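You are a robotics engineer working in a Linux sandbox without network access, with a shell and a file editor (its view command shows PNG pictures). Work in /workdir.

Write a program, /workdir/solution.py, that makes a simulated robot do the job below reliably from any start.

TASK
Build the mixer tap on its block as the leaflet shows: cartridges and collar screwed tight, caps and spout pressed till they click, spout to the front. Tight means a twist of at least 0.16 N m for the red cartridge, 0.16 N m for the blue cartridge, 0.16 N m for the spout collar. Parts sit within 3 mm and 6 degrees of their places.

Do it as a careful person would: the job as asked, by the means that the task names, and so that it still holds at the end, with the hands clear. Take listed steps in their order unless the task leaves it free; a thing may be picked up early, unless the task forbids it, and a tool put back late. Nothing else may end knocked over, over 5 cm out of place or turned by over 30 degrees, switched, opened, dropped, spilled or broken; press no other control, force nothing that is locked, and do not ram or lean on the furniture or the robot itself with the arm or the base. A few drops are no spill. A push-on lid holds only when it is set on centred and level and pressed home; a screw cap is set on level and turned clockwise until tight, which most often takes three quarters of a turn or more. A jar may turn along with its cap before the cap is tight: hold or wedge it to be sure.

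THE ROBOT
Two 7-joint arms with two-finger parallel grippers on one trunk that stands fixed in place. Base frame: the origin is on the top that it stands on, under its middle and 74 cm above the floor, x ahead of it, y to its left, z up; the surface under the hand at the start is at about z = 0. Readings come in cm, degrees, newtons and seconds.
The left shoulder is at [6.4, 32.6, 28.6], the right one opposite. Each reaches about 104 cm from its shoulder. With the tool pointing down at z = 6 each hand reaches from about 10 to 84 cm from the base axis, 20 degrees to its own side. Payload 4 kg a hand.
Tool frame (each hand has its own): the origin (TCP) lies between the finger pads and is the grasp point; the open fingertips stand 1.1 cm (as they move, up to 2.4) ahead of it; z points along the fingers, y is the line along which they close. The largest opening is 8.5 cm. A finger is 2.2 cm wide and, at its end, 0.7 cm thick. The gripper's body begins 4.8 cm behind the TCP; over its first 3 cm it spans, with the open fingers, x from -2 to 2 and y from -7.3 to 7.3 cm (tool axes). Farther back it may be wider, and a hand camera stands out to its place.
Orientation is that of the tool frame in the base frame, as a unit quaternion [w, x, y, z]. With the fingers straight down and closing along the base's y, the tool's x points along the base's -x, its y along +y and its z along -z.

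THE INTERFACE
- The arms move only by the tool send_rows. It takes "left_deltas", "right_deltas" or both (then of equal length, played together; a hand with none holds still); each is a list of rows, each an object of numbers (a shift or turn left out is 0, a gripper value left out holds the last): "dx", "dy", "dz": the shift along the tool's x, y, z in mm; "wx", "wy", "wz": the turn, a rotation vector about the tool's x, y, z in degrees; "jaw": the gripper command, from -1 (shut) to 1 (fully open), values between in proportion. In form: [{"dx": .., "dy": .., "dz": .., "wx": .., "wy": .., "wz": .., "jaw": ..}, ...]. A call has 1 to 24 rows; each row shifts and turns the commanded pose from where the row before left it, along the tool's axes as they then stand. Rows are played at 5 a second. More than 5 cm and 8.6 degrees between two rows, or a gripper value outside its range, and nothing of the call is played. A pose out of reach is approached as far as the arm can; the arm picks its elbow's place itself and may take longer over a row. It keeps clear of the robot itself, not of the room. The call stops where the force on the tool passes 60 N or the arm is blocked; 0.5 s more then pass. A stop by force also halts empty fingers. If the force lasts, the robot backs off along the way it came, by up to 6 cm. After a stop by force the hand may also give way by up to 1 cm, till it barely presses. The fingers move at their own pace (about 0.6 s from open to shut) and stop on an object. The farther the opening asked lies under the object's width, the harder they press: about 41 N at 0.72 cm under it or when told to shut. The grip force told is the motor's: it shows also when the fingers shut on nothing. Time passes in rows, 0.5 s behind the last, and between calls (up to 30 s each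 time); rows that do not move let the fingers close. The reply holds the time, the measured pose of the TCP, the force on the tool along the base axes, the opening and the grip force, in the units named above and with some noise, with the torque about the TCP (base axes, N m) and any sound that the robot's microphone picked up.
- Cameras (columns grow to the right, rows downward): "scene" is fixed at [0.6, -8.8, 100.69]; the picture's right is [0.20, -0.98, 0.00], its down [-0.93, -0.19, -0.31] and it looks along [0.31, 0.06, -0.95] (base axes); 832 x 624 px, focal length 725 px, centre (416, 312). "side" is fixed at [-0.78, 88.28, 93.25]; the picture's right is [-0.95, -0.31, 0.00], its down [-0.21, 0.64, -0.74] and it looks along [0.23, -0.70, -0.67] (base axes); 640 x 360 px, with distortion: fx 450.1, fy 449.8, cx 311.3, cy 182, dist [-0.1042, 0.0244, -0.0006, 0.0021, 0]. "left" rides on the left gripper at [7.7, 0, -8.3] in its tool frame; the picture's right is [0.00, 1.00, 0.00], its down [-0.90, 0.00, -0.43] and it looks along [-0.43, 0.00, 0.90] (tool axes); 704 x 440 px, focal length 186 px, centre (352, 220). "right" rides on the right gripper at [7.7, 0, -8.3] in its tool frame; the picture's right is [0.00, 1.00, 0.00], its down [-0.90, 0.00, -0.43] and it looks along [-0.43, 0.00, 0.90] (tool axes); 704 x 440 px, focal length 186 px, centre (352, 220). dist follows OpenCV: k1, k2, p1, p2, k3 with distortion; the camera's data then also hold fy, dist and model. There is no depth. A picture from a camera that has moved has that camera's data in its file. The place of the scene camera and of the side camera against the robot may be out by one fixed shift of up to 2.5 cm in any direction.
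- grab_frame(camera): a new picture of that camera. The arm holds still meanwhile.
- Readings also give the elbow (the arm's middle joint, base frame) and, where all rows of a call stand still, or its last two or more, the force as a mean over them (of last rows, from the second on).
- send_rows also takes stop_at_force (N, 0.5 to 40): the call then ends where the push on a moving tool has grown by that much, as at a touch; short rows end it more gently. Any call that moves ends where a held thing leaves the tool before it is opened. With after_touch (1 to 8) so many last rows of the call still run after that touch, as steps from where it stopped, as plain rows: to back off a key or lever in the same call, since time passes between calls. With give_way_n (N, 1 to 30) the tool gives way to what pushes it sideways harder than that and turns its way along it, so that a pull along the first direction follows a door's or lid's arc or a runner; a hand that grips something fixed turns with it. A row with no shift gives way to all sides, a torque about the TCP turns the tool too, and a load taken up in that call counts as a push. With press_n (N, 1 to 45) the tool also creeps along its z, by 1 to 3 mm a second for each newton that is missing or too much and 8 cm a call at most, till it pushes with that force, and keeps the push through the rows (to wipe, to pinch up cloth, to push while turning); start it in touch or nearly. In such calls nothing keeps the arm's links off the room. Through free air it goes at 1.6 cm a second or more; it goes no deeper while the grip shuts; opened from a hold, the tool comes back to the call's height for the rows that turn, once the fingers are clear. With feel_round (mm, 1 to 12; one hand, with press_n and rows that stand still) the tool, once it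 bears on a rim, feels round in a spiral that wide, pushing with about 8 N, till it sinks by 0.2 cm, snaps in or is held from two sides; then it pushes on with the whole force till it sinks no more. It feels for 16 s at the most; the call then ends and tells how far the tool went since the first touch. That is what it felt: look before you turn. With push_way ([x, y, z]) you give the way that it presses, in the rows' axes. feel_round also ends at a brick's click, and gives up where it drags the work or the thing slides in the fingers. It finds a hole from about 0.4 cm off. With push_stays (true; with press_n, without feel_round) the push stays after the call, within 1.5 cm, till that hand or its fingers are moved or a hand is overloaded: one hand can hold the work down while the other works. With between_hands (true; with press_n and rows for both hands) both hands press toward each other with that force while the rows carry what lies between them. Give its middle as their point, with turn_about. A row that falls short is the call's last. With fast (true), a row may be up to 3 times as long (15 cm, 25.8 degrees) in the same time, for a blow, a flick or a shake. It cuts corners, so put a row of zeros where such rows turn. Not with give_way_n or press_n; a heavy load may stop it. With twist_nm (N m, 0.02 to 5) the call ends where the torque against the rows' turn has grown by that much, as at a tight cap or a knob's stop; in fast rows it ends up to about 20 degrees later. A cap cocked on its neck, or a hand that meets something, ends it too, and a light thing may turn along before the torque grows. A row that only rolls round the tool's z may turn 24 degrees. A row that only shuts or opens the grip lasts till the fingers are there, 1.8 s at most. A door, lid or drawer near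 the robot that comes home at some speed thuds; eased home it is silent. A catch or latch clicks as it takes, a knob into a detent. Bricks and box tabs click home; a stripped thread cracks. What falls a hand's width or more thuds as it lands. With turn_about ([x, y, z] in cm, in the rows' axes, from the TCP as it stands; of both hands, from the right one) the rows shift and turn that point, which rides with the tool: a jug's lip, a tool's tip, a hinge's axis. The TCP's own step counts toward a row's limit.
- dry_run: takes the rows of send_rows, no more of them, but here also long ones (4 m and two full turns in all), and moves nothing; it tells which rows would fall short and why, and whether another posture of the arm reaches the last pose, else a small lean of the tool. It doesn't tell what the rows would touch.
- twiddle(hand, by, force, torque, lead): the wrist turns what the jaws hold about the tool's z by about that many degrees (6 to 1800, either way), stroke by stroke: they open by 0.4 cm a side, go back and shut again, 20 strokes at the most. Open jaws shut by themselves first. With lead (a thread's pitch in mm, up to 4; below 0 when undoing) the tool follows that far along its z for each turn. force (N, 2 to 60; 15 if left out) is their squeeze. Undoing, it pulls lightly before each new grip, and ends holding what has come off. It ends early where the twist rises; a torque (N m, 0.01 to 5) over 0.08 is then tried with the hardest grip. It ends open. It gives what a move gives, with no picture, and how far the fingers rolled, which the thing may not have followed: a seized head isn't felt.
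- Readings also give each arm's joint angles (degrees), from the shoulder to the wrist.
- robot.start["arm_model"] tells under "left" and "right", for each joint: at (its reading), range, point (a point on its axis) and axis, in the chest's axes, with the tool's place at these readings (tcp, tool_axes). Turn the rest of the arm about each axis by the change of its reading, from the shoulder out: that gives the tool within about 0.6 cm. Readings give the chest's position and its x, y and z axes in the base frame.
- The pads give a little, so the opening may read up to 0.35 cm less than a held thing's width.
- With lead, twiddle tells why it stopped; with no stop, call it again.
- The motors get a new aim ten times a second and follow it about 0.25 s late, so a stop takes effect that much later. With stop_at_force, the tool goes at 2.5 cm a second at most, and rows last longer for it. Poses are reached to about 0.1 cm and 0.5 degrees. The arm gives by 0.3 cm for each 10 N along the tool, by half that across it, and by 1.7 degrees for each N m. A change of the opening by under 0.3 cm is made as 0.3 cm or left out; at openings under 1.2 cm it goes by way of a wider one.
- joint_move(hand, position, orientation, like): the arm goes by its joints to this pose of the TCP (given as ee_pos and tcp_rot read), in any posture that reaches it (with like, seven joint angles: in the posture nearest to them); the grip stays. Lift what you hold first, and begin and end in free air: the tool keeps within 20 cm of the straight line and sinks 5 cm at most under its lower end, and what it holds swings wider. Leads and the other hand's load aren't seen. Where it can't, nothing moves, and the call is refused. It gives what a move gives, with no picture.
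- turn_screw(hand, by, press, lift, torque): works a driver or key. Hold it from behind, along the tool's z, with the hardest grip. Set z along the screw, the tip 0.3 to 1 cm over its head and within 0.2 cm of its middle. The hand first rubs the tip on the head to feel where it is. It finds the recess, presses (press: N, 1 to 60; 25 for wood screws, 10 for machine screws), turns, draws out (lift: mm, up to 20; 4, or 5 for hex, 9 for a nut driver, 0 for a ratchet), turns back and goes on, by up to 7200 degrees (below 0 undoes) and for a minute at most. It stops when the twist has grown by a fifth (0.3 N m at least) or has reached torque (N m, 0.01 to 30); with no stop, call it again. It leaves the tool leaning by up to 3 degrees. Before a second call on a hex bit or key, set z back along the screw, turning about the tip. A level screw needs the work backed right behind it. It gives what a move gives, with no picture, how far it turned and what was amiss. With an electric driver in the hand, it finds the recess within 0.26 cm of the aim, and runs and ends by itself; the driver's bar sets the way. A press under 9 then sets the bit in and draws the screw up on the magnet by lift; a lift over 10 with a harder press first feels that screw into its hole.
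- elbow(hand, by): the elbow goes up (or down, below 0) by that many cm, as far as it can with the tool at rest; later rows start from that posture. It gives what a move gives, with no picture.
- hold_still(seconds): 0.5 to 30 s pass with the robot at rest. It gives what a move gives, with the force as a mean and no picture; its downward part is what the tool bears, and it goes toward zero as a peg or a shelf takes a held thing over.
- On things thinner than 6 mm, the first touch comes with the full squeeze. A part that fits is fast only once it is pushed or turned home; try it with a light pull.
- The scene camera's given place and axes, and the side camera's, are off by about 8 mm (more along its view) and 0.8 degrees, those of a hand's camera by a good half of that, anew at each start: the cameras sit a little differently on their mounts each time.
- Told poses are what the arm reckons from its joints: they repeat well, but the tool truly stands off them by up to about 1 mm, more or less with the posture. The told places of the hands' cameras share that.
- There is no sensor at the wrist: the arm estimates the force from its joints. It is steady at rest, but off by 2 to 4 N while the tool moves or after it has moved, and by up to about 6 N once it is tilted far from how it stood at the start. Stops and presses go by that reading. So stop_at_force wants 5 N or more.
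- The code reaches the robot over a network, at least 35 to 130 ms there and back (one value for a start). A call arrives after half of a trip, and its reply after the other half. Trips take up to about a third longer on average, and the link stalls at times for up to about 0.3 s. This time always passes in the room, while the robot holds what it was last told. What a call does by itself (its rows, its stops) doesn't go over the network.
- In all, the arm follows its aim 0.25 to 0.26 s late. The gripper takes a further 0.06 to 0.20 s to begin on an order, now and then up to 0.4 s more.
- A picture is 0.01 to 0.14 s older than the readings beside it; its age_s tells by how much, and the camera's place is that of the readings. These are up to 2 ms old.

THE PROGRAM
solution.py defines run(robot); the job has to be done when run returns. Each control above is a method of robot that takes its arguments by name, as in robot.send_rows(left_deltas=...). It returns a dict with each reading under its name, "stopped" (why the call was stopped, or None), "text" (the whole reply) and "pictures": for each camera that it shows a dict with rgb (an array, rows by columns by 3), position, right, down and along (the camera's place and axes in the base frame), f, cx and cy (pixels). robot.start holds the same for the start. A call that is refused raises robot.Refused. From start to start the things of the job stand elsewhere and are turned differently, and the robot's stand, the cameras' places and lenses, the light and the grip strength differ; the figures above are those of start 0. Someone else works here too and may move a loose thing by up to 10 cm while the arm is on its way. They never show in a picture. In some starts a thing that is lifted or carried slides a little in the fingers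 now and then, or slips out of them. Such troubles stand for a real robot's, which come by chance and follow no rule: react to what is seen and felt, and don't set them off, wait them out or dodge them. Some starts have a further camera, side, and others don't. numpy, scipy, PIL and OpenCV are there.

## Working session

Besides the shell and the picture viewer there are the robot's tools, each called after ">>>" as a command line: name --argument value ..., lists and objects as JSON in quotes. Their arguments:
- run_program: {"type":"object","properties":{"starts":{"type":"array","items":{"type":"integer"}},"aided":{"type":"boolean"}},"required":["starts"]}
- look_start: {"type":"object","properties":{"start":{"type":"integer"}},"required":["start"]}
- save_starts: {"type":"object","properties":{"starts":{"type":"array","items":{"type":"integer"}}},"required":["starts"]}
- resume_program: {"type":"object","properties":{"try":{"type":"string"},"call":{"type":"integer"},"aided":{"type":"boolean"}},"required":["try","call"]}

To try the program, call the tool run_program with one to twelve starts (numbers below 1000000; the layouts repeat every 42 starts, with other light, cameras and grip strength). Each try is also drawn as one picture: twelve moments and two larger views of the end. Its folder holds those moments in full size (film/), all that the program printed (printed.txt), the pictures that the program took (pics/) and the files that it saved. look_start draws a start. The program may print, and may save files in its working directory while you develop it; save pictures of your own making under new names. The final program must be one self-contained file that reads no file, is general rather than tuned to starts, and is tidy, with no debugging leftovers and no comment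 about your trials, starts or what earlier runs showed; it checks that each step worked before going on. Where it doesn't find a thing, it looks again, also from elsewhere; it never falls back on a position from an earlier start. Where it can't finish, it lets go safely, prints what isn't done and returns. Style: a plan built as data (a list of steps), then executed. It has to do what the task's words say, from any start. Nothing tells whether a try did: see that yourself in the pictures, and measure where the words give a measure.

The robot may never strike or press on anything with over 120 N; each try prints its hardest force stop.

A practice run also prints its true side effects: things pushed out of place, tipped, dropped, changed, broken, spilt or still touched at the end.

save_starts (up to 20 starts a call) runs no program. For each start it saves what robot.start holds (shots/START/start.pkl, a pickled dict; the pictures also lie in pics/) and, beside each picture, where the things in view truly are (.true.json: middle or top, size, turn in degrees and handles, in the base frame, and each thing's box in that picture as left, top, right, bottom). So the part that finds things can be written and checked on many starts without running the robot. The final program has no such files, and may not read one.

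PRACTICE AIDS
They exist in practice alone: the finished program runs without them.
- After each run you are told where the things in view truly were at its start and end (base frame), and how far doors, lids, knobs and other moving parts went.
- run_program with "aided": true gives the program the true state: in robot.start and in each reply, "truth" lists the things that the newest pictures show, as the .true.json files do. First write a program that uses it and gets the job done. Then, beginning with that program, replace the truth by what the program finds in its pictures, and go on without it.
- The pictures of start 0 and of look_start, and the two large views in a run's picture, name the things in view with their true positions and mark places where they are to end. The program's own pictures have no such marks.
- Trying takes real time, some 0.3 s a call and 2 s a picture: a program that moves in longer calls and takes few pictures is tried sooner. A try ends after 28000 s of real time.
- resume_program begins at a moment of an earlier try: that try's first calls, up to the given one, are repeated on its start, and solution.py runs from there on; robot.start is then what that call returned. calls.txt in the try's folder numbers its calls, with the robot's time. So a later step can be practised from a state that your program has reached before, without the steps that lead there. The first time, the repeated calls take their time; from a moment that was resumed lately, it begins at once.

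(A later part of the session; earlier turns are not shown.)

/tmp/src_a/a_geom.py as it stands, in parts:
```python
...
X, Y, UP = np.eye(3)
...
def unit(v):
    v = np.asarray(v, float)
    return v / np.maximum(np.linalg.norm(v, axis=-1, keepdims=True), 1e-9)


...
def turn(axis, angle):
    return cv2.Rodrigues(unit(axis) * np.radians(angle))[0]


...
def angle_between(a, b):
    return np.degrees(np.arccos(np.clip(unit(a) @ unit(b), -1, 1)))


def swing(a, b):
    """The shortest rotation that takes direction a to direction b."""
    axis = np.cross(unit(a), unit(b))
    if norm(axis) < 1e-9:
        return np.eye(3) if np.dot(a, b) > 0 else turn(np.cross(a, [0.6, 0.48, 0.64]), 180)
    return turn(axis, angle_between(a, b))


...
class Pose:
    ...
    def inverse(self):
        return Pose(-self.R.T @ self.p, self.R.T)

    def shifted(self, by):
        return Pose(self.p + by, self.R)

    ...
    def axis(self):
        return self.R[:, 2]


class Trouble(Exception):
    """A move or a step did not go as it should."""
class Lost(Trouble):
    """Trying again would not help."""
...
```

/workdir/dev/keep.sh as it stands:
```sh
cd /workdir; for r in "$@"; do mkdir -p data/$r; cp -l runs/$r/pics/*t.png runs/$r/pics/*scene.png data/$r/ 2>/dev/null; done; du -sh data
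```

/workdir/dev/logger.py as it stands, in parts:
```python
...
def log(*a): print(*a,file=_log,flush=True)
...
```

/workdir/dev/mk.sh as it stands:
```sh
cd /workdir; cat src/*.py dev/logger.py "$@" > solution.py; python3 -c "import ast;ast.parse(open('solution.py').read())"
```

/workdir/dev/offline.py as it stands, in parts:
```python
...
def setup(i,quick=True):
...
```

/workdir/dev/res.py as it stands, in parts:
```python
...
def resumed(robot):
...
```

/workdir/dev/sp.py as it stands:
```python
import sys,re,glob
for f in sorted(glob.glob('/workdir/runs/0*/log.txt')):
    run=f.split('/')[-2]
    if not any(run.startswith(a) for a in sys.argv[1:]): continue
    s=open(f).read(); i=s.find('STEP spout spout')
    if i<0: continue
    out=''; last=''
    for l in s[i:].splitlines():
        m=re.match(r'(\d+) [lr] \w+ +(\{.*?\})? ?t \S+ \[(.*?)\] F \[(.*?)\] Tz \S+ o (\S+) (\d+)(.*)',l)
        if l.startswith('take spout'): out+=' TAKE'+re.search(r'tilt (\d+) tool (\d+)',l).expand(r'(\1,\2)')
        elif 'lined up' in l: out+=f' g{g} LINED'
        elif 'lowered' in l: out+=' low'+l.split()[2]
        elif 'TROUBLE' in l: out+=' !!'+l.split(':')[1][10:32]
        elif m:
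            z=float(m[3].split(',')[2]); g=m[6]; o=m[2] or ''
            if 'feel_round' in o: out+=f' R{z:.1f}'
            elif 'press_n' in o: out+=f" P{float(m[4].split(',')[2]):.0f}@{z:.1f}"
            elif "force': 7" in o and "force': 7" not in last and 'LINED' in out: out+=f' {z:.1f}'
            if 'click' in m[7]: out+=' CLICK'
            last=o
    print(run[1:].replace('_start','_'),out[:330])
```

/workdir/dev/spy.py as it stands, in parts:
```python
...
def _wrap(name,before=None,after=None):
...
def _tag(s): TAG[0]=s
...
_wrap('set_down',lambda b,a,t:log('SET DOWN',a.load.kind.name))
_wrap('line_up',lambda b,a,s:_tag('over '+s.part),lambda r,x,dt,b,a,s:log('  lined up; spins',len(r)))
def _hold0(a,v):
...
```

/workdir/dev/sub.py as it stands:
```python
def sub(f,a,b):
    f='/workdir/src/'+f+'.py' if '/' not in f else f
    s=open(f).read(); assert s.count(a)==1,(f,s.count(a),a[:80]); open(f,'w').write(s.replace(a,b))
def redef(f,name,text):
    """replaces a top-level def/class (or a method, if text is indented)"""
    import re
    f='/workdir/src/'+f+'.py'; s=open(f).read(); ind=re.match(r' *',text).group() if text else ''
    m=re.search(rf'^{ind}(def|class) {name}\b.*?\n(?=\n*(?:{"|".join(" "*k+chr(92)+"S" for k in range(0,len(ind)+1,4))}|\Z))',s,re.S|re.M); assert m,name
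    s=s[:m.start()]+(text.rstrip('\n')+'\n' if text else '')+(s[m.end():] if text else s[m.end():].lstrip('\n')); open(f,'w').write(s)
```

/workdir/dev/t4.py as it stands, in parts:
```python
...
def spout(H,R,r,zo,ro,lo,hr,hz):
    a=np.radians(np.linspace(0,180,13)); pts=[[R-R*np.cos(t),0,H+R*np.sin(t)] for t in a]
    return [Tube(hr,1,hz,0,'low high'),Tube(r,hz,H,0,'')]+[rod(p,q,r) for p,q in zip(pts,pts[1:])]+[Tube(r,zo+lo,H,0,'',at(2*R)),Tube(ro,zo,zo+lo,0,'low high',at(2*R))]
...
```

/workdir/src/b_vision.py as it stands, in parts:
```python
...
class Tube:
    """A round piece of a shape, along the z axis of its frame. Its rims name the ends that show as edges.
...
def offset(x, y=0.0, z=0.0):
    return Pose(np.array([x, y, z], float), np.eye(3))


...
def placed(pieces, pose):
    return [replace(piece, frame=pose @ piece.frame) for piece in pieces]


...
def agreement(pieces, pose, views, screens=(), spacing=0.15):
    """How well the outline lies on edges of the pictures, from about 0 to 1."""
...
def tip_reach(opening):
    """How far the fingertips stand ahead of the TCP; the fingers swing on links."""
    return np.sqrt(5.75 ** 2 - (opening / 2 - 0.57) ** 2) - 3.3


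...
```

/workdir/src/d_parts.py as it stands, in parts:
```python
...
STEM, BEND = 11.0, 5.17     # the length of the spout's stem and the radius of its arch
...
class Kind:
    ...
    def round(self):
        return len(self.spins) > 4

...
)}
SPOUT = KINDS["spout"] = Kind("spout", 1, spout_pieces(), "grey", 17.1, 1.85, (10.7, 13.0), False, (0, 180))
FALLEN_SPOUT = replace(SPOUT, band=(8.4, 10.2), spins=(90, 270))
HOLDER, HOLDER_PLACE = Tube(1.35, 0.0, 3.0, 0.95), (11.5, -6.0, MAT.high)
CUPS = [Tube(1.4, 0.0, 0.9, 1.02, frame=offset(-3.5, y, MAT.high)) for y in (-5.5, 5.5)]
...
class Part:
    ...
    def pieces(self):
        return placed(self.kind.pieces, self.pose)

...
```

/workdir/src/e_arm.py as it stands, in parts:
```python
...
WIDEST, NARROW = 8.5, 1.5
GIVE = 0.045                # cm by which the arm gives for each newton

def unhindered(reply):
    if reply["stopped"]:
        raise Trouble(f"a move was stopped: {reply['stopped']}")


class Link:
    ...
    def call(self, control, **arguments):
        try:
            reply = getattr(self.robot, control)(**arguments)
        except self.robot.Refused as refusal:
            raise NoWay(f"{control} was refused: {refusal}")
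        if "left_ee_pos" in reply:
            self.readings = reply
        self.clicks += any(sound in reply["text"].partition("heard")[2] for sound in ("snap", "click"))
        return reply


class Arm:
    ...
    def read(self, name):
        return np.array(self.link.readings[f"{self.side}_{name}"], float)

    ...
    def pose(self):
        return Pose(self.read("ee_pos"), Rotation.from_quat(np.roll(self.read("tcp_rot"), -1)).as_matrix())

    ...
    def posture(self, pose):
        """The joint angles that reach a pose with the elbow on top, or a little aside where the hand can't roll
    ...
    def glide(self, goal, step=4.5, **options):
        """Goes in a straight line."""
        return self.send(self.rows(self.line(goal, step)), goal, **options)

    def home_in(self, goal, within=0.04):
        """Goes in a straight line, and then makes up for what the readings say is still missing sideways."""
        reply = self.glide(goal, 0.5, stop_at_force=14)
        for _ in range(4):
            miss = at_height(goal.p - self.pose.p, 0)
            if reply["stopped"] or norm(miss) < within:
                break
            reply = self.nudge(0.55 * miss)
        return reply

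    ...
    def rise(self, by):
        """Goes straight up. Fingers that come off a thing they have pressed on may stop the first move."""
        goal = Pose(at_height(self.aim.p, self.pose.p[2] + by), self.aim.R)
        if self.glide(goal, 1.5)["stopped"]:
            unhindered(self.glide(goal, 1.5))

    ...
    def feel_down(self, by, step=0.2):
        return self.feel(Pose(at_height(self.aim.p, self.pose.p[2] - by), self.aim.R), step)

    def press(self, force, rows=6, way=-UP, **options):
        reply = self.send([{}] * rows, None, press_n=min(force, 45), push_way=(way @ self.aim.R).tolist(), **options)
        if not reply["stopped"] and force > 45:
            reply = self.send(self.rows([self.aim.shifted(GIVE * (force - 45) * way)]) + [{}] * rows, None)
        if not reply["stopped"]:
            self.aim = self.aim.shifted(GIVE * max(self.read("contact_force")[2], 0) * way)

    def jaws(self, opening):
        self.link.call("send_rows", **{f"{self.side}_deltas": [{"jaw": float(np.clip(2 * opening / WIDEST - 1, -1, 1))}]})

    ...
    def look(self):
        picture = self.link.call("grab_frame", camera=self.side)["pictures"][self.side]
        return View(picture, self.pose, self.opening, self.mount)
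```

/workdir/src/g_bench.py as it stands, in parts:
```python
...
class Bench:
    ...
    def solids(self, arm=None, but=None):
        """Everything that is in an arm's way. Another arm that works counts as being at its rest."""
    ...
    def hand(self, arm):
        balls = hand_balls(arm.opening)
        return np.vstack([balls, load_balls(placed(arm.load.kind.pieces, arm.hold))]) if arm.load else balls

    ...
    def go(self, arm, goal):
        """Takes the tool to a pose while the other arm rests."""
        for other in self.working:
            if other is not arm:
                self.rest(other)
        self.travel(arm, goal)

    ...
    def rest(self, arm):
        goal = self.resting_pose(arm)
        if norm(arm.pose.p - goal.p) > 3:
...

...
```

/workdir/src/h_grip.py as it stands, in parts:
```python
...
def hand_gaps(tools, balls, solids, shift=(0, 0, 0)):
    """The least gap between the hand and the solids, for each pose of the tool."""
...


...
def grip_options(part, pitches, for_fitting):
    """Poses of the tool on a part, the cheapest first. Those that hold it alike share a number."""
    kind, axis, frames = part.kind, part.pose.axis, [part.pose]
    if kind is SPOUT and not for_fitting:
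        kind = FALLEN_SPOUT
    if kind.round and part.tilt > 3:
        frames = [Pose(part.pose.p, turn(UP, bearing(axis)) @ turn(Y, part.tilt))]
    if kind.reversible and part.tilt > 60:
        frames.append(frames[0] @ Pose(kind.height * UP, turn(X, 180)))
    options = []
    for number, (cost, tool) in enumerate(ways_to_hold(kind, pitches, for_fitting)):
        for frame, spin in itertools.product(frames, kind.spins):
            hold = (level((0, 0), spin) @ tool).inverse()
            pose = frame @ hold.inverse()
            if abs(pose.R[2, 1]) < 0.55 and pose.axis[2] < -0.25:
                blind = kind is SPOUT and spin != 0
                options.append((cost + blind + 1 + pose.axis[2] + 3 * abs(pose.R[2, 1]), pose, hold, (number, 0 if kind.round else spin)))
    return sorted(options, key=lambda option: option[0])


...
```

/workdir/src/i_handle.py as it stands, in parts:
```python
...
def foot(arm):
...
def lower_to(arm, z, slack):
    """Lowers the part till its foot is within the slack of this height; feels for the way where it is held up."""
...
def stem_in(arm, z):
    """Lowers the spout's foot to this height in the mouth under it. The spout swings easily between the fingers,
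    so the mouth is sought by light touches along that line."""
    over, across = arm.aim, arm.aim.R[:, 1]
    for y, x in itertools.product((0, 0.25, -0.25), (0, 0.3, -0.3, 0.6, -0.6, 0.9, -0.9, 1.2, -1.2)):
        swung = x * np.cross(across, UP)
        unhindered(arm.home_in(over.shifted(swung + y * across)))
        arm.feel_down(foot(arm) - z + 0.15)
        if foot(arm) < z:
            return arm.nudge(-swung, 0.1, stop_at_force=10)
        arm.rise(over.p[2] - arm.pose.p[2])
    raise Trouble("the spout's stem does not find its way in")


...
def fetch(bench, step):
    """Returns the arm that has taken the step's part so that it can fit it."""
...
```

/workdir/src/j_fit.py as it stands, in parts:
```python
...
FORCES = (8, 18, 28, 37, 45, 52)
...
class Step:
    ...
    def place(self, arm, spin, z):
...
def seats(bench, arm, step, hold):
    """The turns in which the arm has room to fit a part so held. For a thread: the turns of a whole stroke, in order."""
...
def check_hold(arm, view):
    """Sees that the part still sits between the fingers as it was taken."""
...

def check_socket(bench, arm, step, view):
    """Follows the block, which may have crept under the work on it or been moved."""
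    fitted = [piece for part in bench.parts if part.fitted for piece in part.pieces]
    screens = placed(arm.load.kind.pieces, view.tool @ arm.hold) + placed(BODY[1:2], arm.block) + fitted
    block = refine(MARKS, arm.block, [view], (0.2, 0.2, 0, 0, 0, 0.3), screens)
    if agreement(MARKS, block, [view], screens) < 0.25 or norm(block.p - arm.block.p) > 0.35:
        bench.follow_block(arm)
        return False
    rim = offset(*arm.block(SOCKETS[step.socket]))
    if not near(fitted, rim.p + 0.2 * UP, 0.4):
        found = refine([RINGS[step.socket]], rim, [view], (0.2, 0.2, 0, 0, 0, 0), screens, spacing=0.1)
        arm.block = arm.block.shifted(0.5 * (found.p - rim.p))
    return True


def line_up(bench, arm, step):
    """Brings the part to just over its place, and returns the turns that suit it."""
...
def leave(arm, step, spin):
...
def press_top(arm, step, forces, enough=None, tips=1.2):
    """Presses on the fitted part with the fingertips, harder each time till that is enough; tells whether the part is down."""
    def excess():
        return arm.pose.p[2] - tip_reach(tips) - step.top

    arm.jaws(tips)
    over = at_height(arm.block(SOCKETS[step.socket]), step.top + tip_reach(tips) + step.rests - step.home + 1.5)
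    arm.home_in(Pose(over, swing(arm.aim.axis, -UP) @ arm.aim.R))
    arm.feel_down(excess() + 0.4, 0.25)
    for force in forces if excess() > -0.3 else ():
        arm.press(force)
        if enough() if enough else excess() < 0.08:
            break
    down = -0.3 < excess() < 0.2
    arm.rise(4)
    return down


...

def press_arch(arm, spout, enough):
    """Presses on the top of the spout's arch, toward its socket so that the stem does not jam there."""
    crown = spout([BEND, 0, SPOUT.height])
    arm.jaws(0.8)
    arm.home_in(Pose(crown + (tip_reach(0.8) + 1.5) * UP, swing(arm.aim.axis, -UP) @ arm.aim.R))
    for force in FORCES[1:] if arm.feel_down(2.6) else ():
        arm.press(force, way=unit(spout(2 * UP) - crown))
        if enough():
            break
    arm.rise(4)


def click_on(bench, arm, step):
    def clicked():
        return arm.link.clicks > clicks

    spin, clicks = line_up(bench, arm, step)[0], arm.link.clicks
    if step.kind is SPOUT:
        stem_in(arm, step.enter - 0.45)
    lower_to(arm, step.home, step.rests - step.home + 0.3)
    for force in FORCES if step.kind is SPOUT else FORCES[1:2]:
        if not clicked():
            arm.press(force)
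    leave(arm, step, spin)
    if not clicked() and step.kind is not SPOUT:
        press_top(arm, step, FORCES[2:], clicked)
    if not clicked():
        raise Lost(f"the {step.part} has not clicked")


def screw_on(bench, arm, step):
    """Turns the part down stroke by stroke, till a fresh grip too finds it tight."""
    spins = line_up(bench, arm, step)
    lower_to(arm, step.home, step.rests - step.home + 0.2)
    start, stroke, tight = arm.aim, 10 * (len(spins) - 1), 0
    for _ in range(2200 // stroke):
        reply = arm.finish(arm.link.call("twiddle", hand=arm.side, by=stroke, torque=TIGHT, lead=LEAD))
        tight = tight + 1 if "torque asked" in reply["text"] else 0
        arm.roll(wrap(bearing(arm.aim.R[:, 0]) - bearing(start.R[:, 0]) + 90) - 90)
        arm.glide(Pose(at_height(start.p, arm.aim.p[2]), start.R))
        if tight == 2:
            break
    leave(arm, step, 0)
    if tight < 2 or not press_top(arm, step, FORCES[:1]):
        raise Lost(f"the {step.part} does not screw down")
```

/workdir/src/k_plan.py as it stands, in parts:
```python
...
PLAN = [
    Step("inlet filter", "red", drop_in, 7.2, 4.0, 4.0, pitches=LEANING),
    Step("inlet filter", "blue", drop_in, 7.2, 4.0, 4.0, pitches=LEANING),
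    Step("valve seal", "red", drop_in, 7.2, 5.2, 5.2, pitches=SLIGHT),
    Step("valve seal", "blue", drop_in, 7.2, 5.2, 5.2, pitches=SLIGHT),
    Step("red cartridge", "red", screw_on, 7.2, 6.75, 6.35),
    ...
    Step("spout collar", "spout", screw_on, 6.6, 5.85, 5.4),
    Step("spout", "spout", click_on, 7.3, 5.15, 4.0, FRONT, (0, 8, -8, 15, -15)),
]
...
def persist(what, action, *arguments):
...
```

```bash
cd /workdir && cat > /tmp/p.py <<'E'
exec(open('/workdir/dev/sub.py').read())
sub('j_fit','''def check_socket(bench''','''def check_swing(bench, arm, over):
    """Learns how far the spout has swung between the fingers. Its foot is a mirror, so it is viewed against several backgrounds."""
    def fit(angle):
        return sum(agreement([FOOT], view.tool @ holds[angle], [view], placed(SPOUT.pieces[5:], view.tool @ arm.hold), 0.08) for view in views) - abs(angle) / 100

    for _ in range(3):
        views = []
        for tool in (over @ offset(x, y) @ arm.hold.inverse() for x, y in ((-0.3, 2.5), (-6, 0), (-1.3, -2.5))):
            if arm.posture(tool) is not None and hand_gaps([tool], bench.hand(arm), bench.solids(arm))[0] > 0.3:
                unhindered(arm.glide(tool, 1.5))
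                views.append(arm.look())
        holds = {angle: Pose(PADS, turn(Y, angle)) @ arm.hold.shifted(-PADS) for angle in np.linspace(-12, 12, 121)}
        swung = max(holds, key=fit)
        arm.hold = holds[swung]
        unhindered(arm.glide(over @ arm.hold.inverse(), 1.5))
        if abs(swung) < 1.5:
            return
    raise Trouble("the spout does not hold still in the fingers")


def check_socket(bench''')
redef('j_fit','line_up','''def line_up(bench, arm, step, aside=(0, 0)):
    """Brings the part to just over its place, and returns the turns that suit it."""
    for _ in range(3):
        spins = seats(bench, arm, step, arm.hold)
        if not spins:
            break
        over = step.place(arm, spins[0], step.enter + 3)
        bench.go(arm, over @ arm.hold.inverse())
        view = arm.look()
        if step.kind is not SPOUT:
            check_hold(arm, view)
        if check_socket(bench, arm, step, view):
            if step.kind is SPOUT:
                check_swing(bench, arm, over)
            unhindered(arm.home_in(step.place(arm, spins[0], step.enter + 0.5) @ offset(*aside) @ arm.hold.inverse()))
            return spins
    raise Trouble(f"the {step.part} can't be brought over its place")
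''')
redef('j_fit','press_arch','''def press_arch(arm, spout, enough):
    """Presses on the top of the spout's arch with shut fingers, toward its socket so that the stem does not jam there."""
    crown = spout([BEND, 0, SPOUT.height])
    arm.jaws(0)
    arm.home_in(Pose(crown + (tip_reach(0) + 1.5) * UP, swing(arm.aim.axis, -UP) @ arm.aim.R), 0.1)
    for force in FORCES[1:] if arm.feel_down(3.5) else ():
        arm.press(force, way=unit(spout(-6 * UP) - crown))
        if enough():
            break
    if arm.opening > 0.8:
        arm.jaws(SPOUT.width + 0.8)
    arm.rise(4)
    arm.jaws(NARROW)
''')
redef('j_fit','click_on','''def click_on(bench, arm, step):
    spin, clicked = line_up(bench, arm, step)[0], arm.link.listen()
    lower_to(arm, step.home, step.rests - step.home + 0.3)
    if not clicked():
        arm.press(FORCES[1])
    leave(arm, step, spin)
    if not clicked():
        press_top(arm, step, FORCES[2:], clicked)
    if not clicked():
        raise Lost(f"the {step.part} has not clicked")


def plug_in(bench, arm, step):
    """Seeks the mouth by light touches, and pushes the stem home: in the fingers as far as they hold it, then from above."""
    clicked = arm.link.listen()
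    for aside in ((0, 0), (0.15, 0), (-0.15, 0), (0, 0.15), (0, -0.15), (0.3, 0), (-0.3, 0)):
        spin = line_up(bench, arm, step, aside)[0]
        arm.feel_down(foot(arm) - step.rests + 0.6)
        if foot(arm) < step.enter - 0.45:
            break
        arm.hold = arm.hold @ offset(0, 0, min(step.enter - foot(arm), 0))
        arm.rise(3)
    if not clicked() and not step.rests - 0.45 < foot(arm) < step.enter:
        raise Trouble("the spout's stem does not find its way in")
    for force in FORCES[:3]:
        if not clicked():
            arm.press(force)
    stands = step.place(arm, spin, max(foot(arm), step.rests + 0.5))
    leave(arm, step, spin)
    if not clicked():
        press_arch(arm, stands, clicked)
    if not clicked():
        raise Lost("the spout has not clicked")
''')
s=open('/workdir/src/j_fit.py').read()
i,j,k=s.index('def press_arch'),s.index('def click_on'),s.index('def plug_in')
open('/workdir/src/j_fit.py','w').write(s[:i]+s[j:k]+s[i:j]+s[k:])
sub('j_fit','''    down = -0.3 < excess() < 0.2
''','''    down = -0.3 < excess() < 0.2
    if arm.opening > tips + 0.4:
        arm.jaws(arm.opening + 0.8)
''')
sub('e_arm','''        self.clicks += any(sound in reply["text"].partition("heard")[2] for sound in ("snap", "click"))
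        return reply
''','''        heard = reply["text"].partition("heard")[2]
        self.clicks += ("snap" in heard or "click" in heard) - ("pop" in heard)
        return reply

    def listen(self):
        """A test of whether something has clicked home from now on, and has not popped out again."""
        before = self.clicks
        return lambda: self.clicks > before
''')
sub('e_arm','GIVE = 0.045 ','PADS = 1.3 * UP             # the middle of the finger pads, in the tool\'s frame\nGIVE = 0.045 ')
sub('k_plan','"spout", click_on','"spout", plug_in')
sub('d_parts','HOLDER, HOLDER_PLACE =','FOOT = Tube(0.9, 0, 0.5, 0, "low")\nHOLDER, HOLDER_PLACE =')
E
python3 /tmp/p.py; grep -n "FOOT\b" src/*.py | head; grep -rhno "heard: .*" runs/04*/log.txt | cut -d: -f3- | sort | uniq -c; sed -n 1,40p dev/logger.py | cut -c1-220
```

```text
src/d_parts.py:82:FOOT = Tube(0.9, 0, 0.5, 0, "low")
src/j_fit.py:79:        return sum(agreement([FOOT], view.tool @ holds[angle], [view], placed(SPOUT.pieces[5:], view.tool @ arm.hold), 0.08) for view in views) - abs(angle) / 100
      1  pop
     26  snap
      7  thud
      1  thud, thud
      1  thud, thud, thud

import time, json, pickle, os
np.set_printoptions(precision=2,suppress=True,linewidth=200)
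_log=open('log.txt','w')
def log(*a): print(*a,file=_log,flush=True)
_call=Link.call; _n=[0]; VIEWS=[]; TAG=['']; LINK=[None]
def _logged(s,control,**k):
    LINK[0]=s; t=time.time()
    try: r=_call(s,control,**k)
    except Trouble as e:
        _n[0]+=1; log(_n[0],'REFUSED',str(e)[:300],{a:np.round(v,2).tolist() for a,v in k.items() if a in('position','orientation','like')},s.readings[k.get('hand','left')+'_joint angles']); raise
    _n[0]+=1
    h=k.get('hand') or k.get('camera') or ('left' if 'left_deltas' in k else 'right')
    if control=='grab_frame':
        p=r['pictures'][h]; d={a:v for a,v in p.items() if a!='rgb'}; d['cam']=h; d['tag']=TAG[0]; d['n']=_n[0]; d['truth']=r.get('truth')
        d['file']=sorted((f for f in os.listdir('pics') if f.endswith(h+'.png')),key=lambda f:int(f.split('_')[0]))[-1]
        if h in('left','right'):
            L=s.readings; d['tool']=(np.array(L[h+'_ee_pos']),Rotation.from_quat(np.roll(L[h+'_tcp_rot'],-1)).as_matrix()); d['opening']=L[h+'_opening']
        VIEWS.append(d); pickle.dump(VIEWS,open('views.pkl','wb')); log(_n[0],'pic',TAG[0],d['file'])
    elif control=='dry_run': log(_n[0],'dry',r['text'][:200].replace('\n',' | '))
    else:
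        extra=[l for l in r['text'].split('\n') if not l.startswith(('t:','left_','right_','chest','stops so far','hardest press','stopped')) and 'allow a turn' not in l]
        o={a:v for a,v in k.items() if a not in('hand','left_deltas','right_deltas','position','orientation','like')}
        log(_n[0],h[0],control[:5],o or '','t',r['t'],r[h+'_ee_pos'],'F',r[h+'_contact_force'],'Tz',r[h+'_torque'][2],'o',r[h+'_opening'],round(r[h+'_grasp_force']),*(['q',np.round(r[h+'_joint angles']).astype(int)] if c
    return r
Link.call=_logged
def base_calls(n): _n[0]=n
```

```bash
cd /workdir && cat > /tmp/p.py <<'E'
exec(open('/workdir/dev/sub.py').read())
sub('j_fit','''    arm.jaws(0)
    arm.home_in(Pose(crown + (tip_reach(0) + 1.5) * UP, swing(arm.aim.axis, -UP) @ arm.aim.R), 0.1)
''','''    over = Pose(crown + (tip_reach(0) + 1.5) * UP, swing(arm.aim.axis, -UP) @ arm.aim.R)
    arm.rise(over.p[2] - arm.pose.p[2])
    arm.jaws(0)
    arm.home_in(over, 0.1)
''')
E
python3 /tmp/p.py; cat > dev/off2.py <<'E'
__name__='x'
exec(open('/workdir/dev/offline.py').read())
def check_swing(bench,arm,over):
    o=[]
    for ang in (0,-8,8):
        h=Pose(PADS,turn(Y,ang))@arm.hold.shifted(-PADS)
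        o.append(''.join(str(int(arm.posture(tool) is not None and hand_gaps([tool], bench.hand(arm), bench.solids(arm))[0] > 0.3)) for tool in (over @ offset(x, y) @ h.inverse() for x, y in ((-0.3, 2.5), (-6, 0), (-1.3, -2.5))))+'s'*len(seats(bench,arm,PLAN[-1],h)))
    NOTES.append(f"{arm.side} {'BLIND' if arm.hold.R[0,0]>0 else ''} {round(angle_between(arm.hold.axis,-UP))} {o}")
for i in map(int,sys.argv[1:]):
    b,f=setup(i); a=b.working[0]
    b.parts=b.parts[:1]+[Part(s.kind,s.place(a,0,s.home),fitted=True) for s in PLAN[:-1]]; s=PLAN[-1]
    try: line_up(b,fetch(b,s),s)
    except Trouble as e: NOTES.append(str(e))
    n=' '.join(NOTES)
    if "0 ['111s', '111s', '111s']" not in n or 'BLIND' in n: print(i,n,flush=True)
E
(python3 dev/off2.py $(seq 0 20) > /tmp/a.txt 2>&1 & python3 dev/off2.py $(seq 21 35) 78 $(seq 37 41) > /tmp/b.txt 2>&1; wait; cat /tmp/a.txt /tmp/b.txt | cut -c1-200 | tail -40)
```

```text
3 spout: 2 views right  8 ['111s', '111s', '111s']
35 spout: 2 views right  8 ['111s', '111s', '111s']
```

```bash
cd /workdir && cat > /tmp/p.py <<'E'
exec(open('/workdir/dev/sub.py').read())
redef('j_fit','line_up','''def line_up(bench, arm, step, above=0.5):
    """Brings the part to just over its place, and returns the turns that suit it."""
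    for _ in range(3):
        spins = seats(bench, arm, step, arm.hold)
        if not spins:
            break
        bench.go(arm, step.place(arm, spins[0], step.enter + 3) @ arm.hold.inverse())
        view = arm.look()
        if step.kind is not SPOUT:
            check_hold(arm, view)
        if check_socket(bench, arm, step, view):
            unhindered(arm.home_in(step.place(arm, spins[0], step.enter + above) @ arm.hold.inverse()))
            return spins
    raise Trouble(f"the {step.part} can't be brought over its place")
''')
sub('j_fit','''        spin = line_up(bench, arm, step, aside)[0]
''','''        spin = line_up(bench, arm, step, 3)[0]
        check_swing(bench, arm, step.place(arm, spin, step.enter + 3))
        arm.home_in(step.place(arm, spin, step.enter + 0.5) @ offset(*aside) @ arm.hold.inverse())
''')
sub('j_fit','''    def fit(angle):
        return sum(agreement([FOOT], view.tool @ holds[angle], [view], placed(SPOUT.pieces[5:], view.tool @ arm.hold), 0.08) for view in views) - abs(angle) / 100
''','''    def fit(angle):
        return sum(agreement([FOOT], view.tool @ holds[angle], [view], spacing=0.08) for view in views) - abs(angle) / 100
''')
sub('j_fit','''    for _ in range(3):
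        views = []
''','''    for _ in range(4):
        views = []
''')
sub('h_grip','''                blind = kind is SPOUT and spin != 0
                options.append((cost + blind + 1''','''                options.append((cost + 1''')
sub('d_parts','(10.7, 13.0), False, (0, 180))','(10.7, 13.0), False, (0,))')
sub('i_handle','(0, 0.3, -0.3, 0.6, -0.6, 0.9, -0.9, 1.2, -1.2)','sorted(np.linspace(-1.2, 1.2, 11), key=abs)')
E
python3 /tmp/p.py; grep -n "\.spins" src/*.py | cut -c1-170
cat > dev/exp3.py <<'E'
def _run(robot):
    b=resumed(robot); s=PLAN[-1]
    try: persist(s,attempt,b,s); print('The tap is built.')
    except Trouble as e:
        print('Stopped',e)
        with suppress(Trouble): persist('letting go',free_hands,b)
    for a in b.working: b.rest(a)
E
cat >> dev/spy.py <<'E'
_wrap('check_swing',lambda b,a,o:(_tag('swing'),a.hold)[1],lambda r,x,dt,b,a,o:log('  swing',round(np.degrees(np.arctan2(a.hold.axis[0],-a.hold.axis[2])),1),'was',round(np.degrees(np.arctan2(x.axis[0],-x.axis[2])),1),f'{dt:.0f}s'))
_wrap('press_arch',lambda *a:log('  ARCH'))
E
sh dev/mk.sh dev/spy.py dev/res.py dev/exp3.py
```

```text
src/d_parts.py:27:        return len(self.spins) > 4
src/h_grip.py:68:        for frame, spin in itertools.product(frames, kind.spins):
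src/i_handle.py:166:    return (level((0, 0), kind.spins[0]) @ tool).inverse()
src/j_fit.py:47:    tools = [step.place(arm, spin, low) @ hold.inverse() for spin in step.spins]
src/j_fit.py:49:    for spin, tool, room in zip(step.spins, tools, hand_gaps(tools, balls, near(solids, rim, 40))):
```

>>> resume_program --try "041_start32" --call 811 --aided true

```text
start 32: the program ran to its end; ended at 1570 s after 17 calls; force stops 0; side effects: mixer spout is still touched; picture: runs/043_start32/film.png
truly, at the start (base frame, cm): mixer body middle [27.3, -14.4, 3.6], turned 48.0 degrees; inlet filter middle [20.5, 14.2, 0.9], turned 87.0 degrees; valve seal middle [26.6, 6.6, 0.5], turned 92.0 degrees; chrome shroud middle [37.0, 19.6, 3.8], turned 5.0 degrees; cross handle middle [41.2, 12.3, 1.9], turned -91.0 degrees; inlet filter middle [33.6, -42.1, 1.6], turned -73.0 degrees; valve seal middle [50.0, -32.7, 0.5], turned 29.0 degrees; chrome shroud middle [28.8, -50.0, 3.8], turned -78.0 degrees; cross handle middle [41.4, -41.9, 1.9], turned -69.0 degrees; spout seal middle [52.0, 15.9, 1.1], turned 88.0 degrees; spout bush middle [41.2, 27.4, 1.3], turned -138.0 degrees; red cartridge middle [33.2, 11.6, 4.0], turned 89.0 degrees; red index cap middle [27.1, 24.0, 1.7], turned -19.0 degrees; blue cartridge middle [31.3, -36.8, 4.0], turned 88.0 degrees; blue index cap middle [23.3, -47.4, 1.7], turned 88.0 degrees; spout collar middle [47.8, 21.4, 2.0], turned 89.0 degrees
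truly, at the end (base frame, cm): mixer body middle [27.3, -14.4, 3.6], turned 48.0 degrees; chrome shroud middle [21.3, -21.1, 6.8], turned -47.0 degrees; cross handle middle [21.3, -21.1, 10.5], turned -132.0 degrees; chrome shroud middle [33.4, -7.7, 6.8], turned 1.0 degrees; cross handle middle [33.3, -7.7, 10.5], turned 48.0 degrees; spout seal middle [27.2, -14.4, 4.5], turned -143.0 degrees; spout bush middle [27.3, -14.5, 5.8], turned -74.0 degrees; red index cap middle [21.2, -21.1, 12.1], turned -51.0 degrees; blue index cap middle [33.3, -7.7, 12.1], turned -64.0 degrees; spout collar middle [27.3, -14.4, 6.4], turned 47.0 degrees; swan-neck spout middle [40.5, -48.7, 17.8], turned -92.0 degrees; dishcloth middle [18.2, 63.3, 0.3], its own corners [[3.4, 79.8, 0.3], [1.9, 49.6, 0.5], [32.2, 47.4, 0.3], [33.7, 77.7, 0.3]], 100% lying open; spout board middle [34.6, -42.4, 2.0], turned -93.0 degrees; mixer tap leaflet middle [63.3, -14.1, 13.3], turned -92.0 degrees
CRASH
```

```bash
cd /workdir && grep -A14 CRASH runs/043_start32/log.txt | cut -c1-200 | tail -8;  tail -8 runs/043_start32/log.txt | cut -c1-200; grep -n "PADS" src/*.py | cut -c1-150
```

```text
  File "solution.py", line 2278, in persist
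    return action(*arguments)
  File "solution.py", line 2346, in g
    try: r=f(*a,**k)
           ~^^^^^^^^
  File "solution.py", line 2272, in attempt
    step.fit(bench, fetch(bench, step), step)
    ~~~~~~~~^^^^^^^^^^^^^^^^^^^^^^^^^^^^^^^^^
    spin = line_up(bench, arm, step, 3)[0]
           ~~~~~~~^^^^^^^^^^^^^^^^^^^^^
  File "solution.py", line 2345, in g
    old=TAG[0]; x=before and before(*a,**k); t=time.process_time()
                             ~~~~~~^^^^^^^^
TypeError: <lambda>() takes 3 positional arguments but 4 were given

END t 1570.2 cpu 2
src/e_arm.py:8:PADS = 1.3 * UP             # the middle of the finger pads, in the tool's frame
src/j_fit.py:87:        holds = {angle: Pose(PADS, turn(Y, angle)) @ arm.hold.shifted(-PADS) for angle in np.linspace(-12, 12, 121)}
```

```bash
cd /workdir && sed -i "s/_wrap('line_up',lambda b,a,s:_tag('over '+s.part),lambda r,x,dt,b,a,s:/_wrap('line_up',lambda b,a,s,*k:_tag('over '+s.part),lambda r,x,dt,b,a,s,*k:/" dev/spy.py && sh dev/mk.sh dev/spy.py dev/res.py dev/exp3.py; cat > dev/l.sh <<'E'
cd /workdir; for r in "$@"; do echo == $r; sed -n '/STEP spout spout/,$p' runs/$r/log.txt | grep "swing -\?[0-9]*\.\|TROUBLE\|ARCH\|CRASH\|force': 7\|press_n\|take spout \(l\|r\)\|heard" | sed "s/'push_way[^}]*}//;s/stopped in row.*/STOP/;s/ send_ {'/ /;s/ t [0-9.]* / /;s/ Tz [-0-9.]*//;s/stop_at_force': 7}/f/" | cut -c1-110 | head -${N:-30}; done
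E
```

```text
(no output)
```

>>> resume_program --try "041_start32" --call 811 --aided true

```text
start 32: the program ran to its end; ended at 1610 s after 48 calls; force stops 0; side effects: none; picture: runs/044_start32/film.png
truly, at the start (base frame, cm): mixer body middle [27.3, -14.4, 3.6], turned 48.0 degrees; inlet filter middle [20.5, 14.2, 0.9], turned 87.0 degrees; valve seal middle [26.6, 6.6, 0.5], turned 92.0 degrees; chrome shroud middle [37.0, 19.6, 3.8], turned 5.0 degrees; cross handle middle [41.2, 12.3, 1.9], turned -91.0 degrees; inlet filter middle [33.6, -42.1, 1.6], turned -73.0 degrees; valve seal middle [50.0, -32.7, 0.5], turned 29.0 degrees; chrome shroud middle [28.8, -50.0, 3.8], turned -78.0 degrees; cross handle middle [41.4, -41.9, 1.9], turned -69.0 degrees; spout seal middle [52.0, 15.9, 1.1], turned 88.0 degrees; spout bush middle [41.2, 27.4, 1.3], turned -138.0 degrees; red cartridge middle [33.2, 11.6, 4.0], turned 89.0 degrees; red index cap middle [27.1, 24.0, 1.7], turned -19.0 degrees; blue cartridge middle [31.3, -36.8, 4.0], turned 88.0 degrees; blue index cap middle [23.3, -47.4, 1.7], turned 88.0 degrees; spout collar middle [47.8, 21.4, 2.0], turned 89.0 degrees
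truly, at the end (base frame, cm): mixer body middle [27.3, -14.4, 3.6], turned 48.0 degrees; chrome shroud middle [21.3, -21.1, 6.8], turned -47.0 degrees; cross handle middle [21.2, -21.1, 10.5], turned -132.0 degrees; chrome shroud middle [33.4, -7.7, 6.8], turned 1.0 degrees; cross handle middle [33.3, -7.7, 10.5], turned 48.0 degrees; spout seal middle [27.2, -14.4, 4.5], turned -143.0 degrees; spout bush middle [27.3, -14.5, 5.8], turned -74.0 degrees; red index cap middle [21.2, -21.1, 12.1], turned -51.0 degrees; blue index cap middle [33.3, -7.7, 12.1], turned -64.0 degrees; spout collar middle [27.3, -14.4, 6.4], turned 47.0 degrees; swan-neck spout middle [31.0, -17.8, 13.8], turned 48.0 degrees; dishcloth middle [18.2, 63.3, 0.3], its own corners [[3.4, 79.8, 0.3], [1.9, 49.6, 0.5], [32.2, 47.4, 0.3], [33.7, 77.7, 0.3]], 100% lying open; spout board middle [34.6, -42.4, 2.0], turned -93.0 degrees
The tap is built.
```

```bash
cd /workdir && sh dev/l.sh 044_start32
```

```text
== 044_start32
take spout right [ 45.74 -48.9    9.55] tilt 0 tool 0 hold [ 0.    0.   13.14] cost 0.2 | true None
826 r f [45.72, -48.92, 14.18] F [2.0, 0.9, 0.3] o 3.17 0 
  swing -0.6 was 0.0 0s
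850 r f [27.29, -14.47, 19.55] F [0.7, 0.4, 1.0] o 1.8 38 STOP
851 r f [27.3, -14.47, 19.54] F [0.4, 0.4, 0.7] o 1.8 38 STOP
852 r press_n': 8,  [27.34, -14.45, 19.53] F [-0.1, -0.3, 8.0] o 1.8 38 
853 r press_n': 18,  [27.31, -14.37, 18.33] F [-2.3, 0.7, 11.8] o 1.8 38 
854 r press_n': 28,  [27.22, -14.24, 18.18] F [-4.5, 1.4, 27.4] o 1.8 38  heard: snap
```

```bash
cd /workdir && cat > dev/exp4.py <<'E'
_pr=Arm.press
Arm.press=lambda s,f,*a,**k: None if s.load else _pr(s,f,*a,**k)
_cs=check_swing; _once=[1]
def check_swing(b,a,over):
    if _once and _once.pop():
        for x,z in ((3.6,0),(3.6,-3.7),(1.6,-3.7),(3.6,-3.7),(3.6,0),(0,0)): a.glide(over@offset(-x,0,z)@a.hold.inverse(),.7)
    _cs(b,a,over)
E
sh dev/mk.sh dev/spy.py dev/res.py dev/exp3.py dev/exp4.py
```

```text
(no output)
```

>>> resume_program --try "041_start32" --call 811 --aided true

```text
start 32: the program ran to its end; ended at 1625 s after 57 calls; force stops 0; side effects: none; picture: runs/045_start32/film.png
truly, at the start (base frame, cm): mixer body middle [27.3, -14.4, 3.6], turned 48.0 degrees; inlet filter middle [20.5, 14.2, 0.9], turned 87.0 degrees; valve seal middle [26.6, 6.6, 0.5], turned 92.0 degrees; chrome shroud middle [37.0, 19.6, 3.8], turned 5.0 degrees; cross handle middle [41.2, 12.3, 1.9], turned -91.0 degrees; inlet filter middle [33.6, -42.1, 1.6], turned -73.0 degrees; valve seal middle [50.0, -32.7, 0.5], turned 29.0 degrees; chrome shroud middle [28.8, -50.0, 3.8], turned -78.0 degrees; cross handle middle [41.4, -41.9, 1.9], turned -69.0 degrees; spout seal middle [52.0, 15.9, 1.1], turned 88.0 degrees; spout bush middle [41.2, 27.4, 1.3], turned -138.0 degrees; red cartridge middle [33.2, 11.6, 4.0], turned 89.0 degrees; red index cap middle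 [27.1, 24.0, 1.7], turned -19.0 degrees; blue cartridge middle [31.3, -36.8, 4.0], turned 88.0 degrees; blue index cap middle [23.3, -47.4, 1.7], turned 88.0 degrees; spout collar middle [47.8, 21.4, 2.0], turned 89.0 degrees
truly, at the end (base frame, cm): mixer body middle [27.3, -14.4, 3.6], turned 48.0 degrees; chrome shroud middle [21.3, -21.1, 6.8], turned -47.0 degrees; cross handle middle [21.3, -21.1, 10.5], turned -132.0 degrees; chrome shroud middle [33.4, -7.7, 6.8], turned 1.0 degrees; cross handle middle [33.3, -7.7, 10.5], turned 48.0 degrees; spout seal middle [27.2, -14.4, 4.5], turned -143.0 degrees; spout bush middle [27.3, -14.5, 5.8], turned -74.0 degrees; red index cap middle [21.2, -21.1, 12.1], turned -51.0 degrees; blue index cap middle [33.3, -7.7, 12.1], turned -64.0 degrees; spout collar middle [27.3, -14.4, 6.4], turned 47.0 degrees; swan-neck spout middle [33.0, -19.7, 12.8], turned 47.0 degrees; dishcloth middle [18.2, 63.3, 0.3], its own corners [[3.4, 79.8, 0.3], [1.9, 49.6, 0.5], [32.2, 47.4, 0.3], [33.7, 77.7, 0.3]], 100% lying open; spout board middle [34.6, -42.4, 2.0], turned -93.0 degrees
Stopped the spout has not clicked
```

```bash
cd /workdir && sh dev/l.sh 045_start32; sh dev/keep.sh 044_start32 045_start32
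```

```text
== 045_start32
take spout right [ 45.74 -48.9    9.55] tilt 0 tool 0 hold [ 0.    0.   13.14] cost 0.2 | true None
826 r f [45.7, -48.92, 14.16] F [1.7, 0.4, 0.1] o 3.17 0 
  swing -6.8 was 0.0 0s
857 r f [27.18, -14.39, 19.43] F [-0.2, 0.4, -1.0] o 1.8 38 STOP
858 r f [27.15, -14.38, 19.44] F [0.3, -0.1, -1.5] o 1.8 38 STOP
  ARCH
865 r f [31.13, -17.78, 23.88] F [2.0, 0.1, -1.5] o 0.0 30 
TROUBLE in plug_in : the spout has not clicked
3.8G	data
```

```bash
cd /workdir && cat > /tmp/p.py <<'E'
exec(open('/workdir/dev/sub.py').read())
redef('j_fit','plug_in','''def plug_in(bench, arm, step):
    """Seeks the mouth by light touches, and pushes the stem home: in the fingers as far as they hold it, then from above."""
    def stands():
        return clicked() or abs(foot(arm) - step.rests) < 0.6

    clicked = arm.link.listen()
    for aside in ((0, 0), (0.15, 0), (-0.15, 0), (0, 0.15), (0, -0.15), (0.3, 0), (-0.3, 0)):
        spin = line_up(bench, arm, step, 3)[0]
        check_swing(bench, arm, step.place(arm, spin, step.enter + 3))
        arm.home_in(step.place(arm, spin, step.enter + 0.5) @ offset(*aside) @ arm.hold.inverse())
        arm.feel_down(foot(arm) - step.home)
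        for options in ({}, {}, {"feel_round": 4}):
            if step.rests < foot(arm) < step.enter - 0.45 and not stands():
                arm.press(15, **options)
        if stands():
            break
        arm.hold = arm.hold @ offset(0, 0, min(step.enter - foot(arm), 0))
        arm.rise(step.enter + 3 - foot(arm))
    else:
        raise Trouble("the spout's stem does not find its way in")
    arm.home_in(step.place(arm, spin, foot(arm)) @ arm.hold.inverse(), 0.08)
    for force in FORCES[1:3]:
        if not clicked():
            arm.press(force)
    leave(arm, step, spin)
    if not clicked():
        press_arch(arm, step.place(arm, spin, step.rests + 0.5), clicked)
    if not clicked():
        raise Lost("the spout has not clicked")
''')
E
python3 /tmp/p.py; sed -i 's/None if s.load else/None if s.load and f>15 else/' dev/exp4.py; sed -i 's/^_cs=/Arm.press=lambda s,f,*a,**k: None if s.load and (f>15 or not k) else _pr(s,8 if s.load else f,*a,**k)\n_cs=/;s/offset(-x,0,z)/offset(x,0,z)/' dev/exp4.py; sh dev/mk.sh dev/spy.py dev/res.py dev/exp3.py dev/exp4.py
```

```text
(no output)
```

>>> resume_program --try "041_start32" --call 811 --aided true

```text
start 32: the program ran to its end; ended at 1631 s after 62 calls; force stops 0; side effects: none; picture: runs/046_start32/film.png
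truly, at the start (base frame, cm): mixer body middle [27.3, -14.4, 3.6], turned 48.0 degrees; inlet filter middle [20.5, 14.2, 0.9], turned 87.0 degrees; valve seal middle [26.6, 6.6, 0.5], turned 92.0 degrees; chrome shroud middle [37.0, 19.6, 3.8], turned 5.0 degrees; cross handle middle [41.2, 12.3, 1.9], turned -91.0 degrees; inlet filter middle [33.6, -42.1, 1.6], turned -73.0 degrees; valve seal middle [50.0, -32.7, 0.5], turned 29.0 degrees; chrome shroud middle [28.8, -50.0, 3.8], turned -78.0 degrees; cross handle middle [41.4, -41.9, 1.9], turned -69.0 degrees; spout seal middle [52.0, 15.9, 1.1], turned 88.0 degrees; spout bush middle [41.2, 27.4, 1.3], turned -138.0 degrees; red cartridge middle [33.2, 11.6, 4.0], turned 89.0 degrees; red index cap middle [27.1, 24.0, 1.7], turned -19.0 degrees; blue cartridge middle [31.3, -36.8, 4.0], turned 88.0 degrees; blue index cap middle [23.3, -47.4, 1.7], turned 88.0 degrees; spout collar middle [47.8, 21.4, 2.0], turned 89.0 degrees
truly, at the end (base frame, cm): mixer body middle [27.3, -14.4, 3.6], turned 48.0 degrees; chrome shroud middle [21.3, -21.1, 6.8], turned -47.0 degrees; cross handle middle [21.3, -21.1, 10.5], turned -132.0 degrees; chrome shroud middle [33.4, -7.8, 6.8], turned 1.0 degrees; cross handle middle [33.3, -7.7, 10.5], turned 48.0 degrees; spout seal middle [27.2, -14.4, 4.5], turned -143.0 degrees; spout bush middle [27.3, -14.4, 5.8], turned -73.0 degrees; red index cap middle [21.2, -21.1, 12.1], turned -51.0 degrees; blue index cap middle [33.3, -7.7, 12.1], turned -64.0 degrees; spout collar middle [27.3, -14.4, 6.4], turned 47.0 degrees; swan-neck spout middle [31.0, -17.7, 13.8], turned 49.0 degrees; dishcloth middle [18.2, 63.3, 0.3], its own corners [[3.4, 79.8, 0.3], [1.9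, 49.6, 0.5], [32.2, 47.4, 0.3], [33.7, 77.7, 0.3]], 100% lying open; spout board middle [34.6, -42.4, 2.0], turned -92.0 degrees
The tap is built.
```

```bash
cd /workdir && sh dev/l.sh 046_start32; sh dev/keep.sh 046_start32
```

```text
== 046_start32
take spout right [ 45.78 -48.89   9.55] tilt 0 tool 0 hold [ 0.    0.   13.14] cost 0.2 | true None
826 r f [45.79, -48.85, 14.18] F [1.5, 0.8, 0.2] o 3.17 0 
  swing 6.6 was 0.0 0s
857 r f [27.35, -14.48, 18.92] F [0.1, -0.7, -0.1] o 1.8 38 STOP
858 r f [27.36, -14.51, 18.86] F [0.1, -1.0, -2.2] o 1.8 38 STOP
  ARCH
866 r f [31.12, -17.84, 24.73] F [2.0, -0.3, -1.8] o 0.0 29 STOP
867 r f [31.13, -17.8, 24.65] F [1.3, 0.1, 0.8] o 0.0 30 STOP
868 r press_n': 18,  [31.31, -17.81, 24.5] F [4.8, -3.5, 16.5] o 0.0 28 
869 r press_n': 28,  [30.75, -17.38, 24.6] F [-8.4, 3.5, 34.2] o 0.0 28  heard: snap
3.8G	data
```

View /workdir/runs/046_start32/film.png

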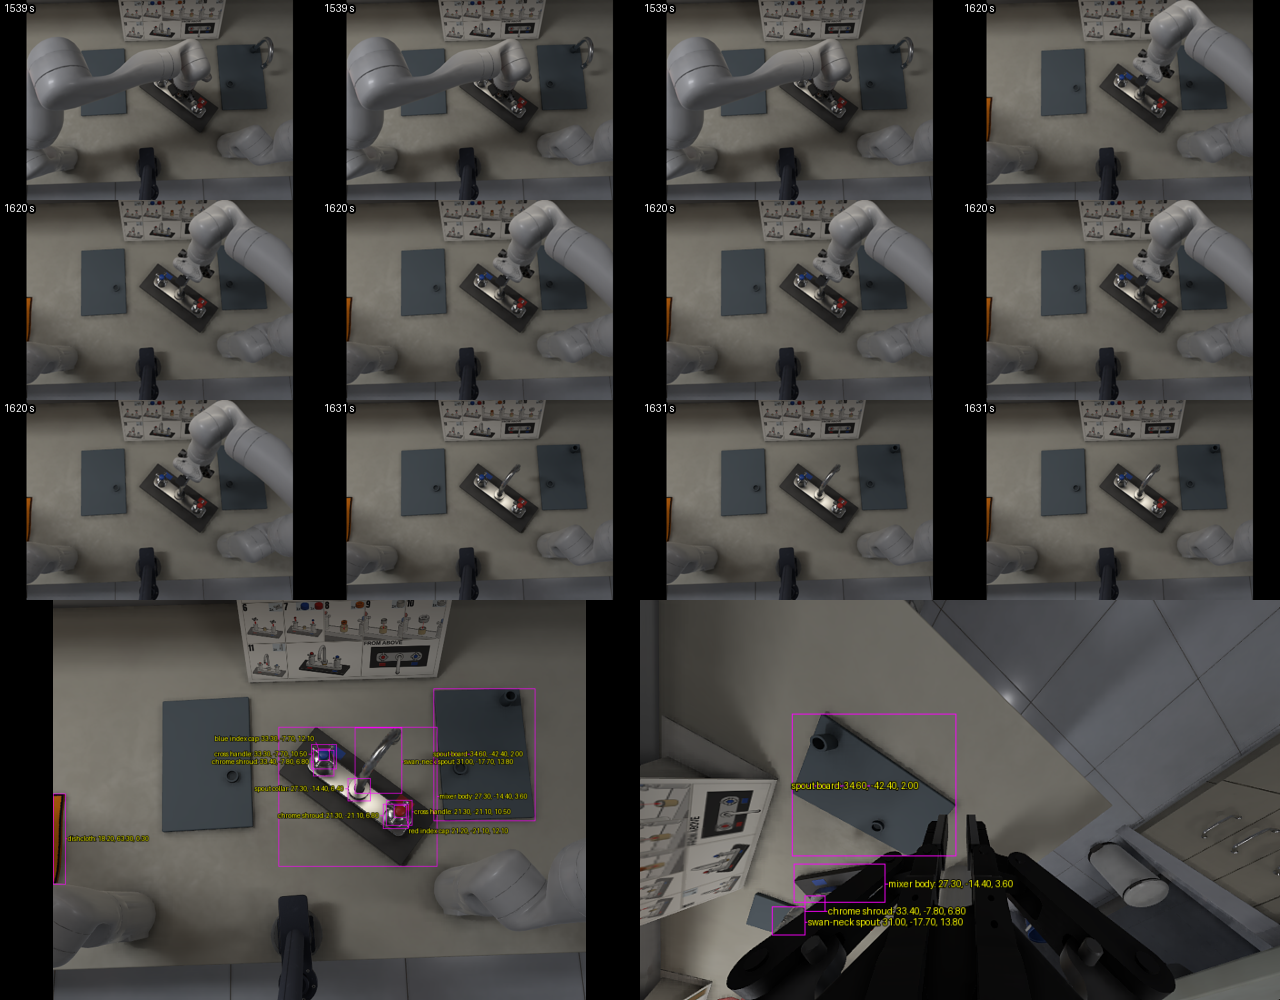

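```bash
cd /workdir && grep -h "FITTED spout \[" runs/0[34]*/log.txt | cut -c1-120 | head; python3 dev/sp.py 03 04 | grep -o "P[0-9]*@[0-9.]* .*" | head -20; ls runs/046_start32/film
```

```text
  FITTED spout [31.0, -17.8, 13.8] tilt 0 yaw 48.0 z [5.0, 22.6] socket [ 27.26 -14.39]
  FITTED spout [31.0, -17.7, 13.8] tilt 0 yaw 49.0 z [5.0, 22.6] socket [ 27.26 -14.39]
P6@18.3 P15@18.0
P7@18.3 P15@18.0
P8@18.4 P16@18.3
P6@18.3 P15@18.2 P27@18.2 P28@16.5
P9@18.3 P16@18.2 P21@17.5 P26@15.9
P7@18.3 P17@18.0
P6@18.3 P13@17.8
P7@18.3 P16@18.0
P6@18.3 P17@18.2
P6@18.3 P16@18.2 P20@17.3
P7@18.5 P17@18.2 P18@17.1
P7@18.3 P16@18.1
P7@18.5 P16@18.2 P22@17.4
P7@18.2 P17@18.1
P7@18.3 P16@18.2 P26@18.0
P7@18.3 P16@18.3 P20@17.7
P7@18.3 P16@18.3 P22@17.7 P24@16.3
P6@18.4 P16@18.4 P19@17.4
P6@18.3 P18@18.3 P28@18.1
P6@18.3 P16@18.1
00_1539s.png
01_1539s.png
02_1539s.png
03_1620s.png
04_1620s.png
05_1620s.png
06_1620s.png
07_1620s.png
08_1620s.png
09_1631s.png
10_1631s.png
11_1631s.png
```

```bash
cd /workdir && cat > /tmp/p.py <<'E'
exec(open('/workdir/dev/sub.py').read())
sub('k_plan','7.3, 5.15, 4.0','7.3, 5.15, 5.0')
sub('j_fit','''        arm.feel_down(foot(arm) - step.home)
        for options''','''        arm.feel_down(foot(arm) - step.home + 1)
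        for options''')
E
python3 /tmp/p.py; sh dev/mk.sh dev/spy.py dev/res.py dev/exp3.py
```

```text
(no output)
```

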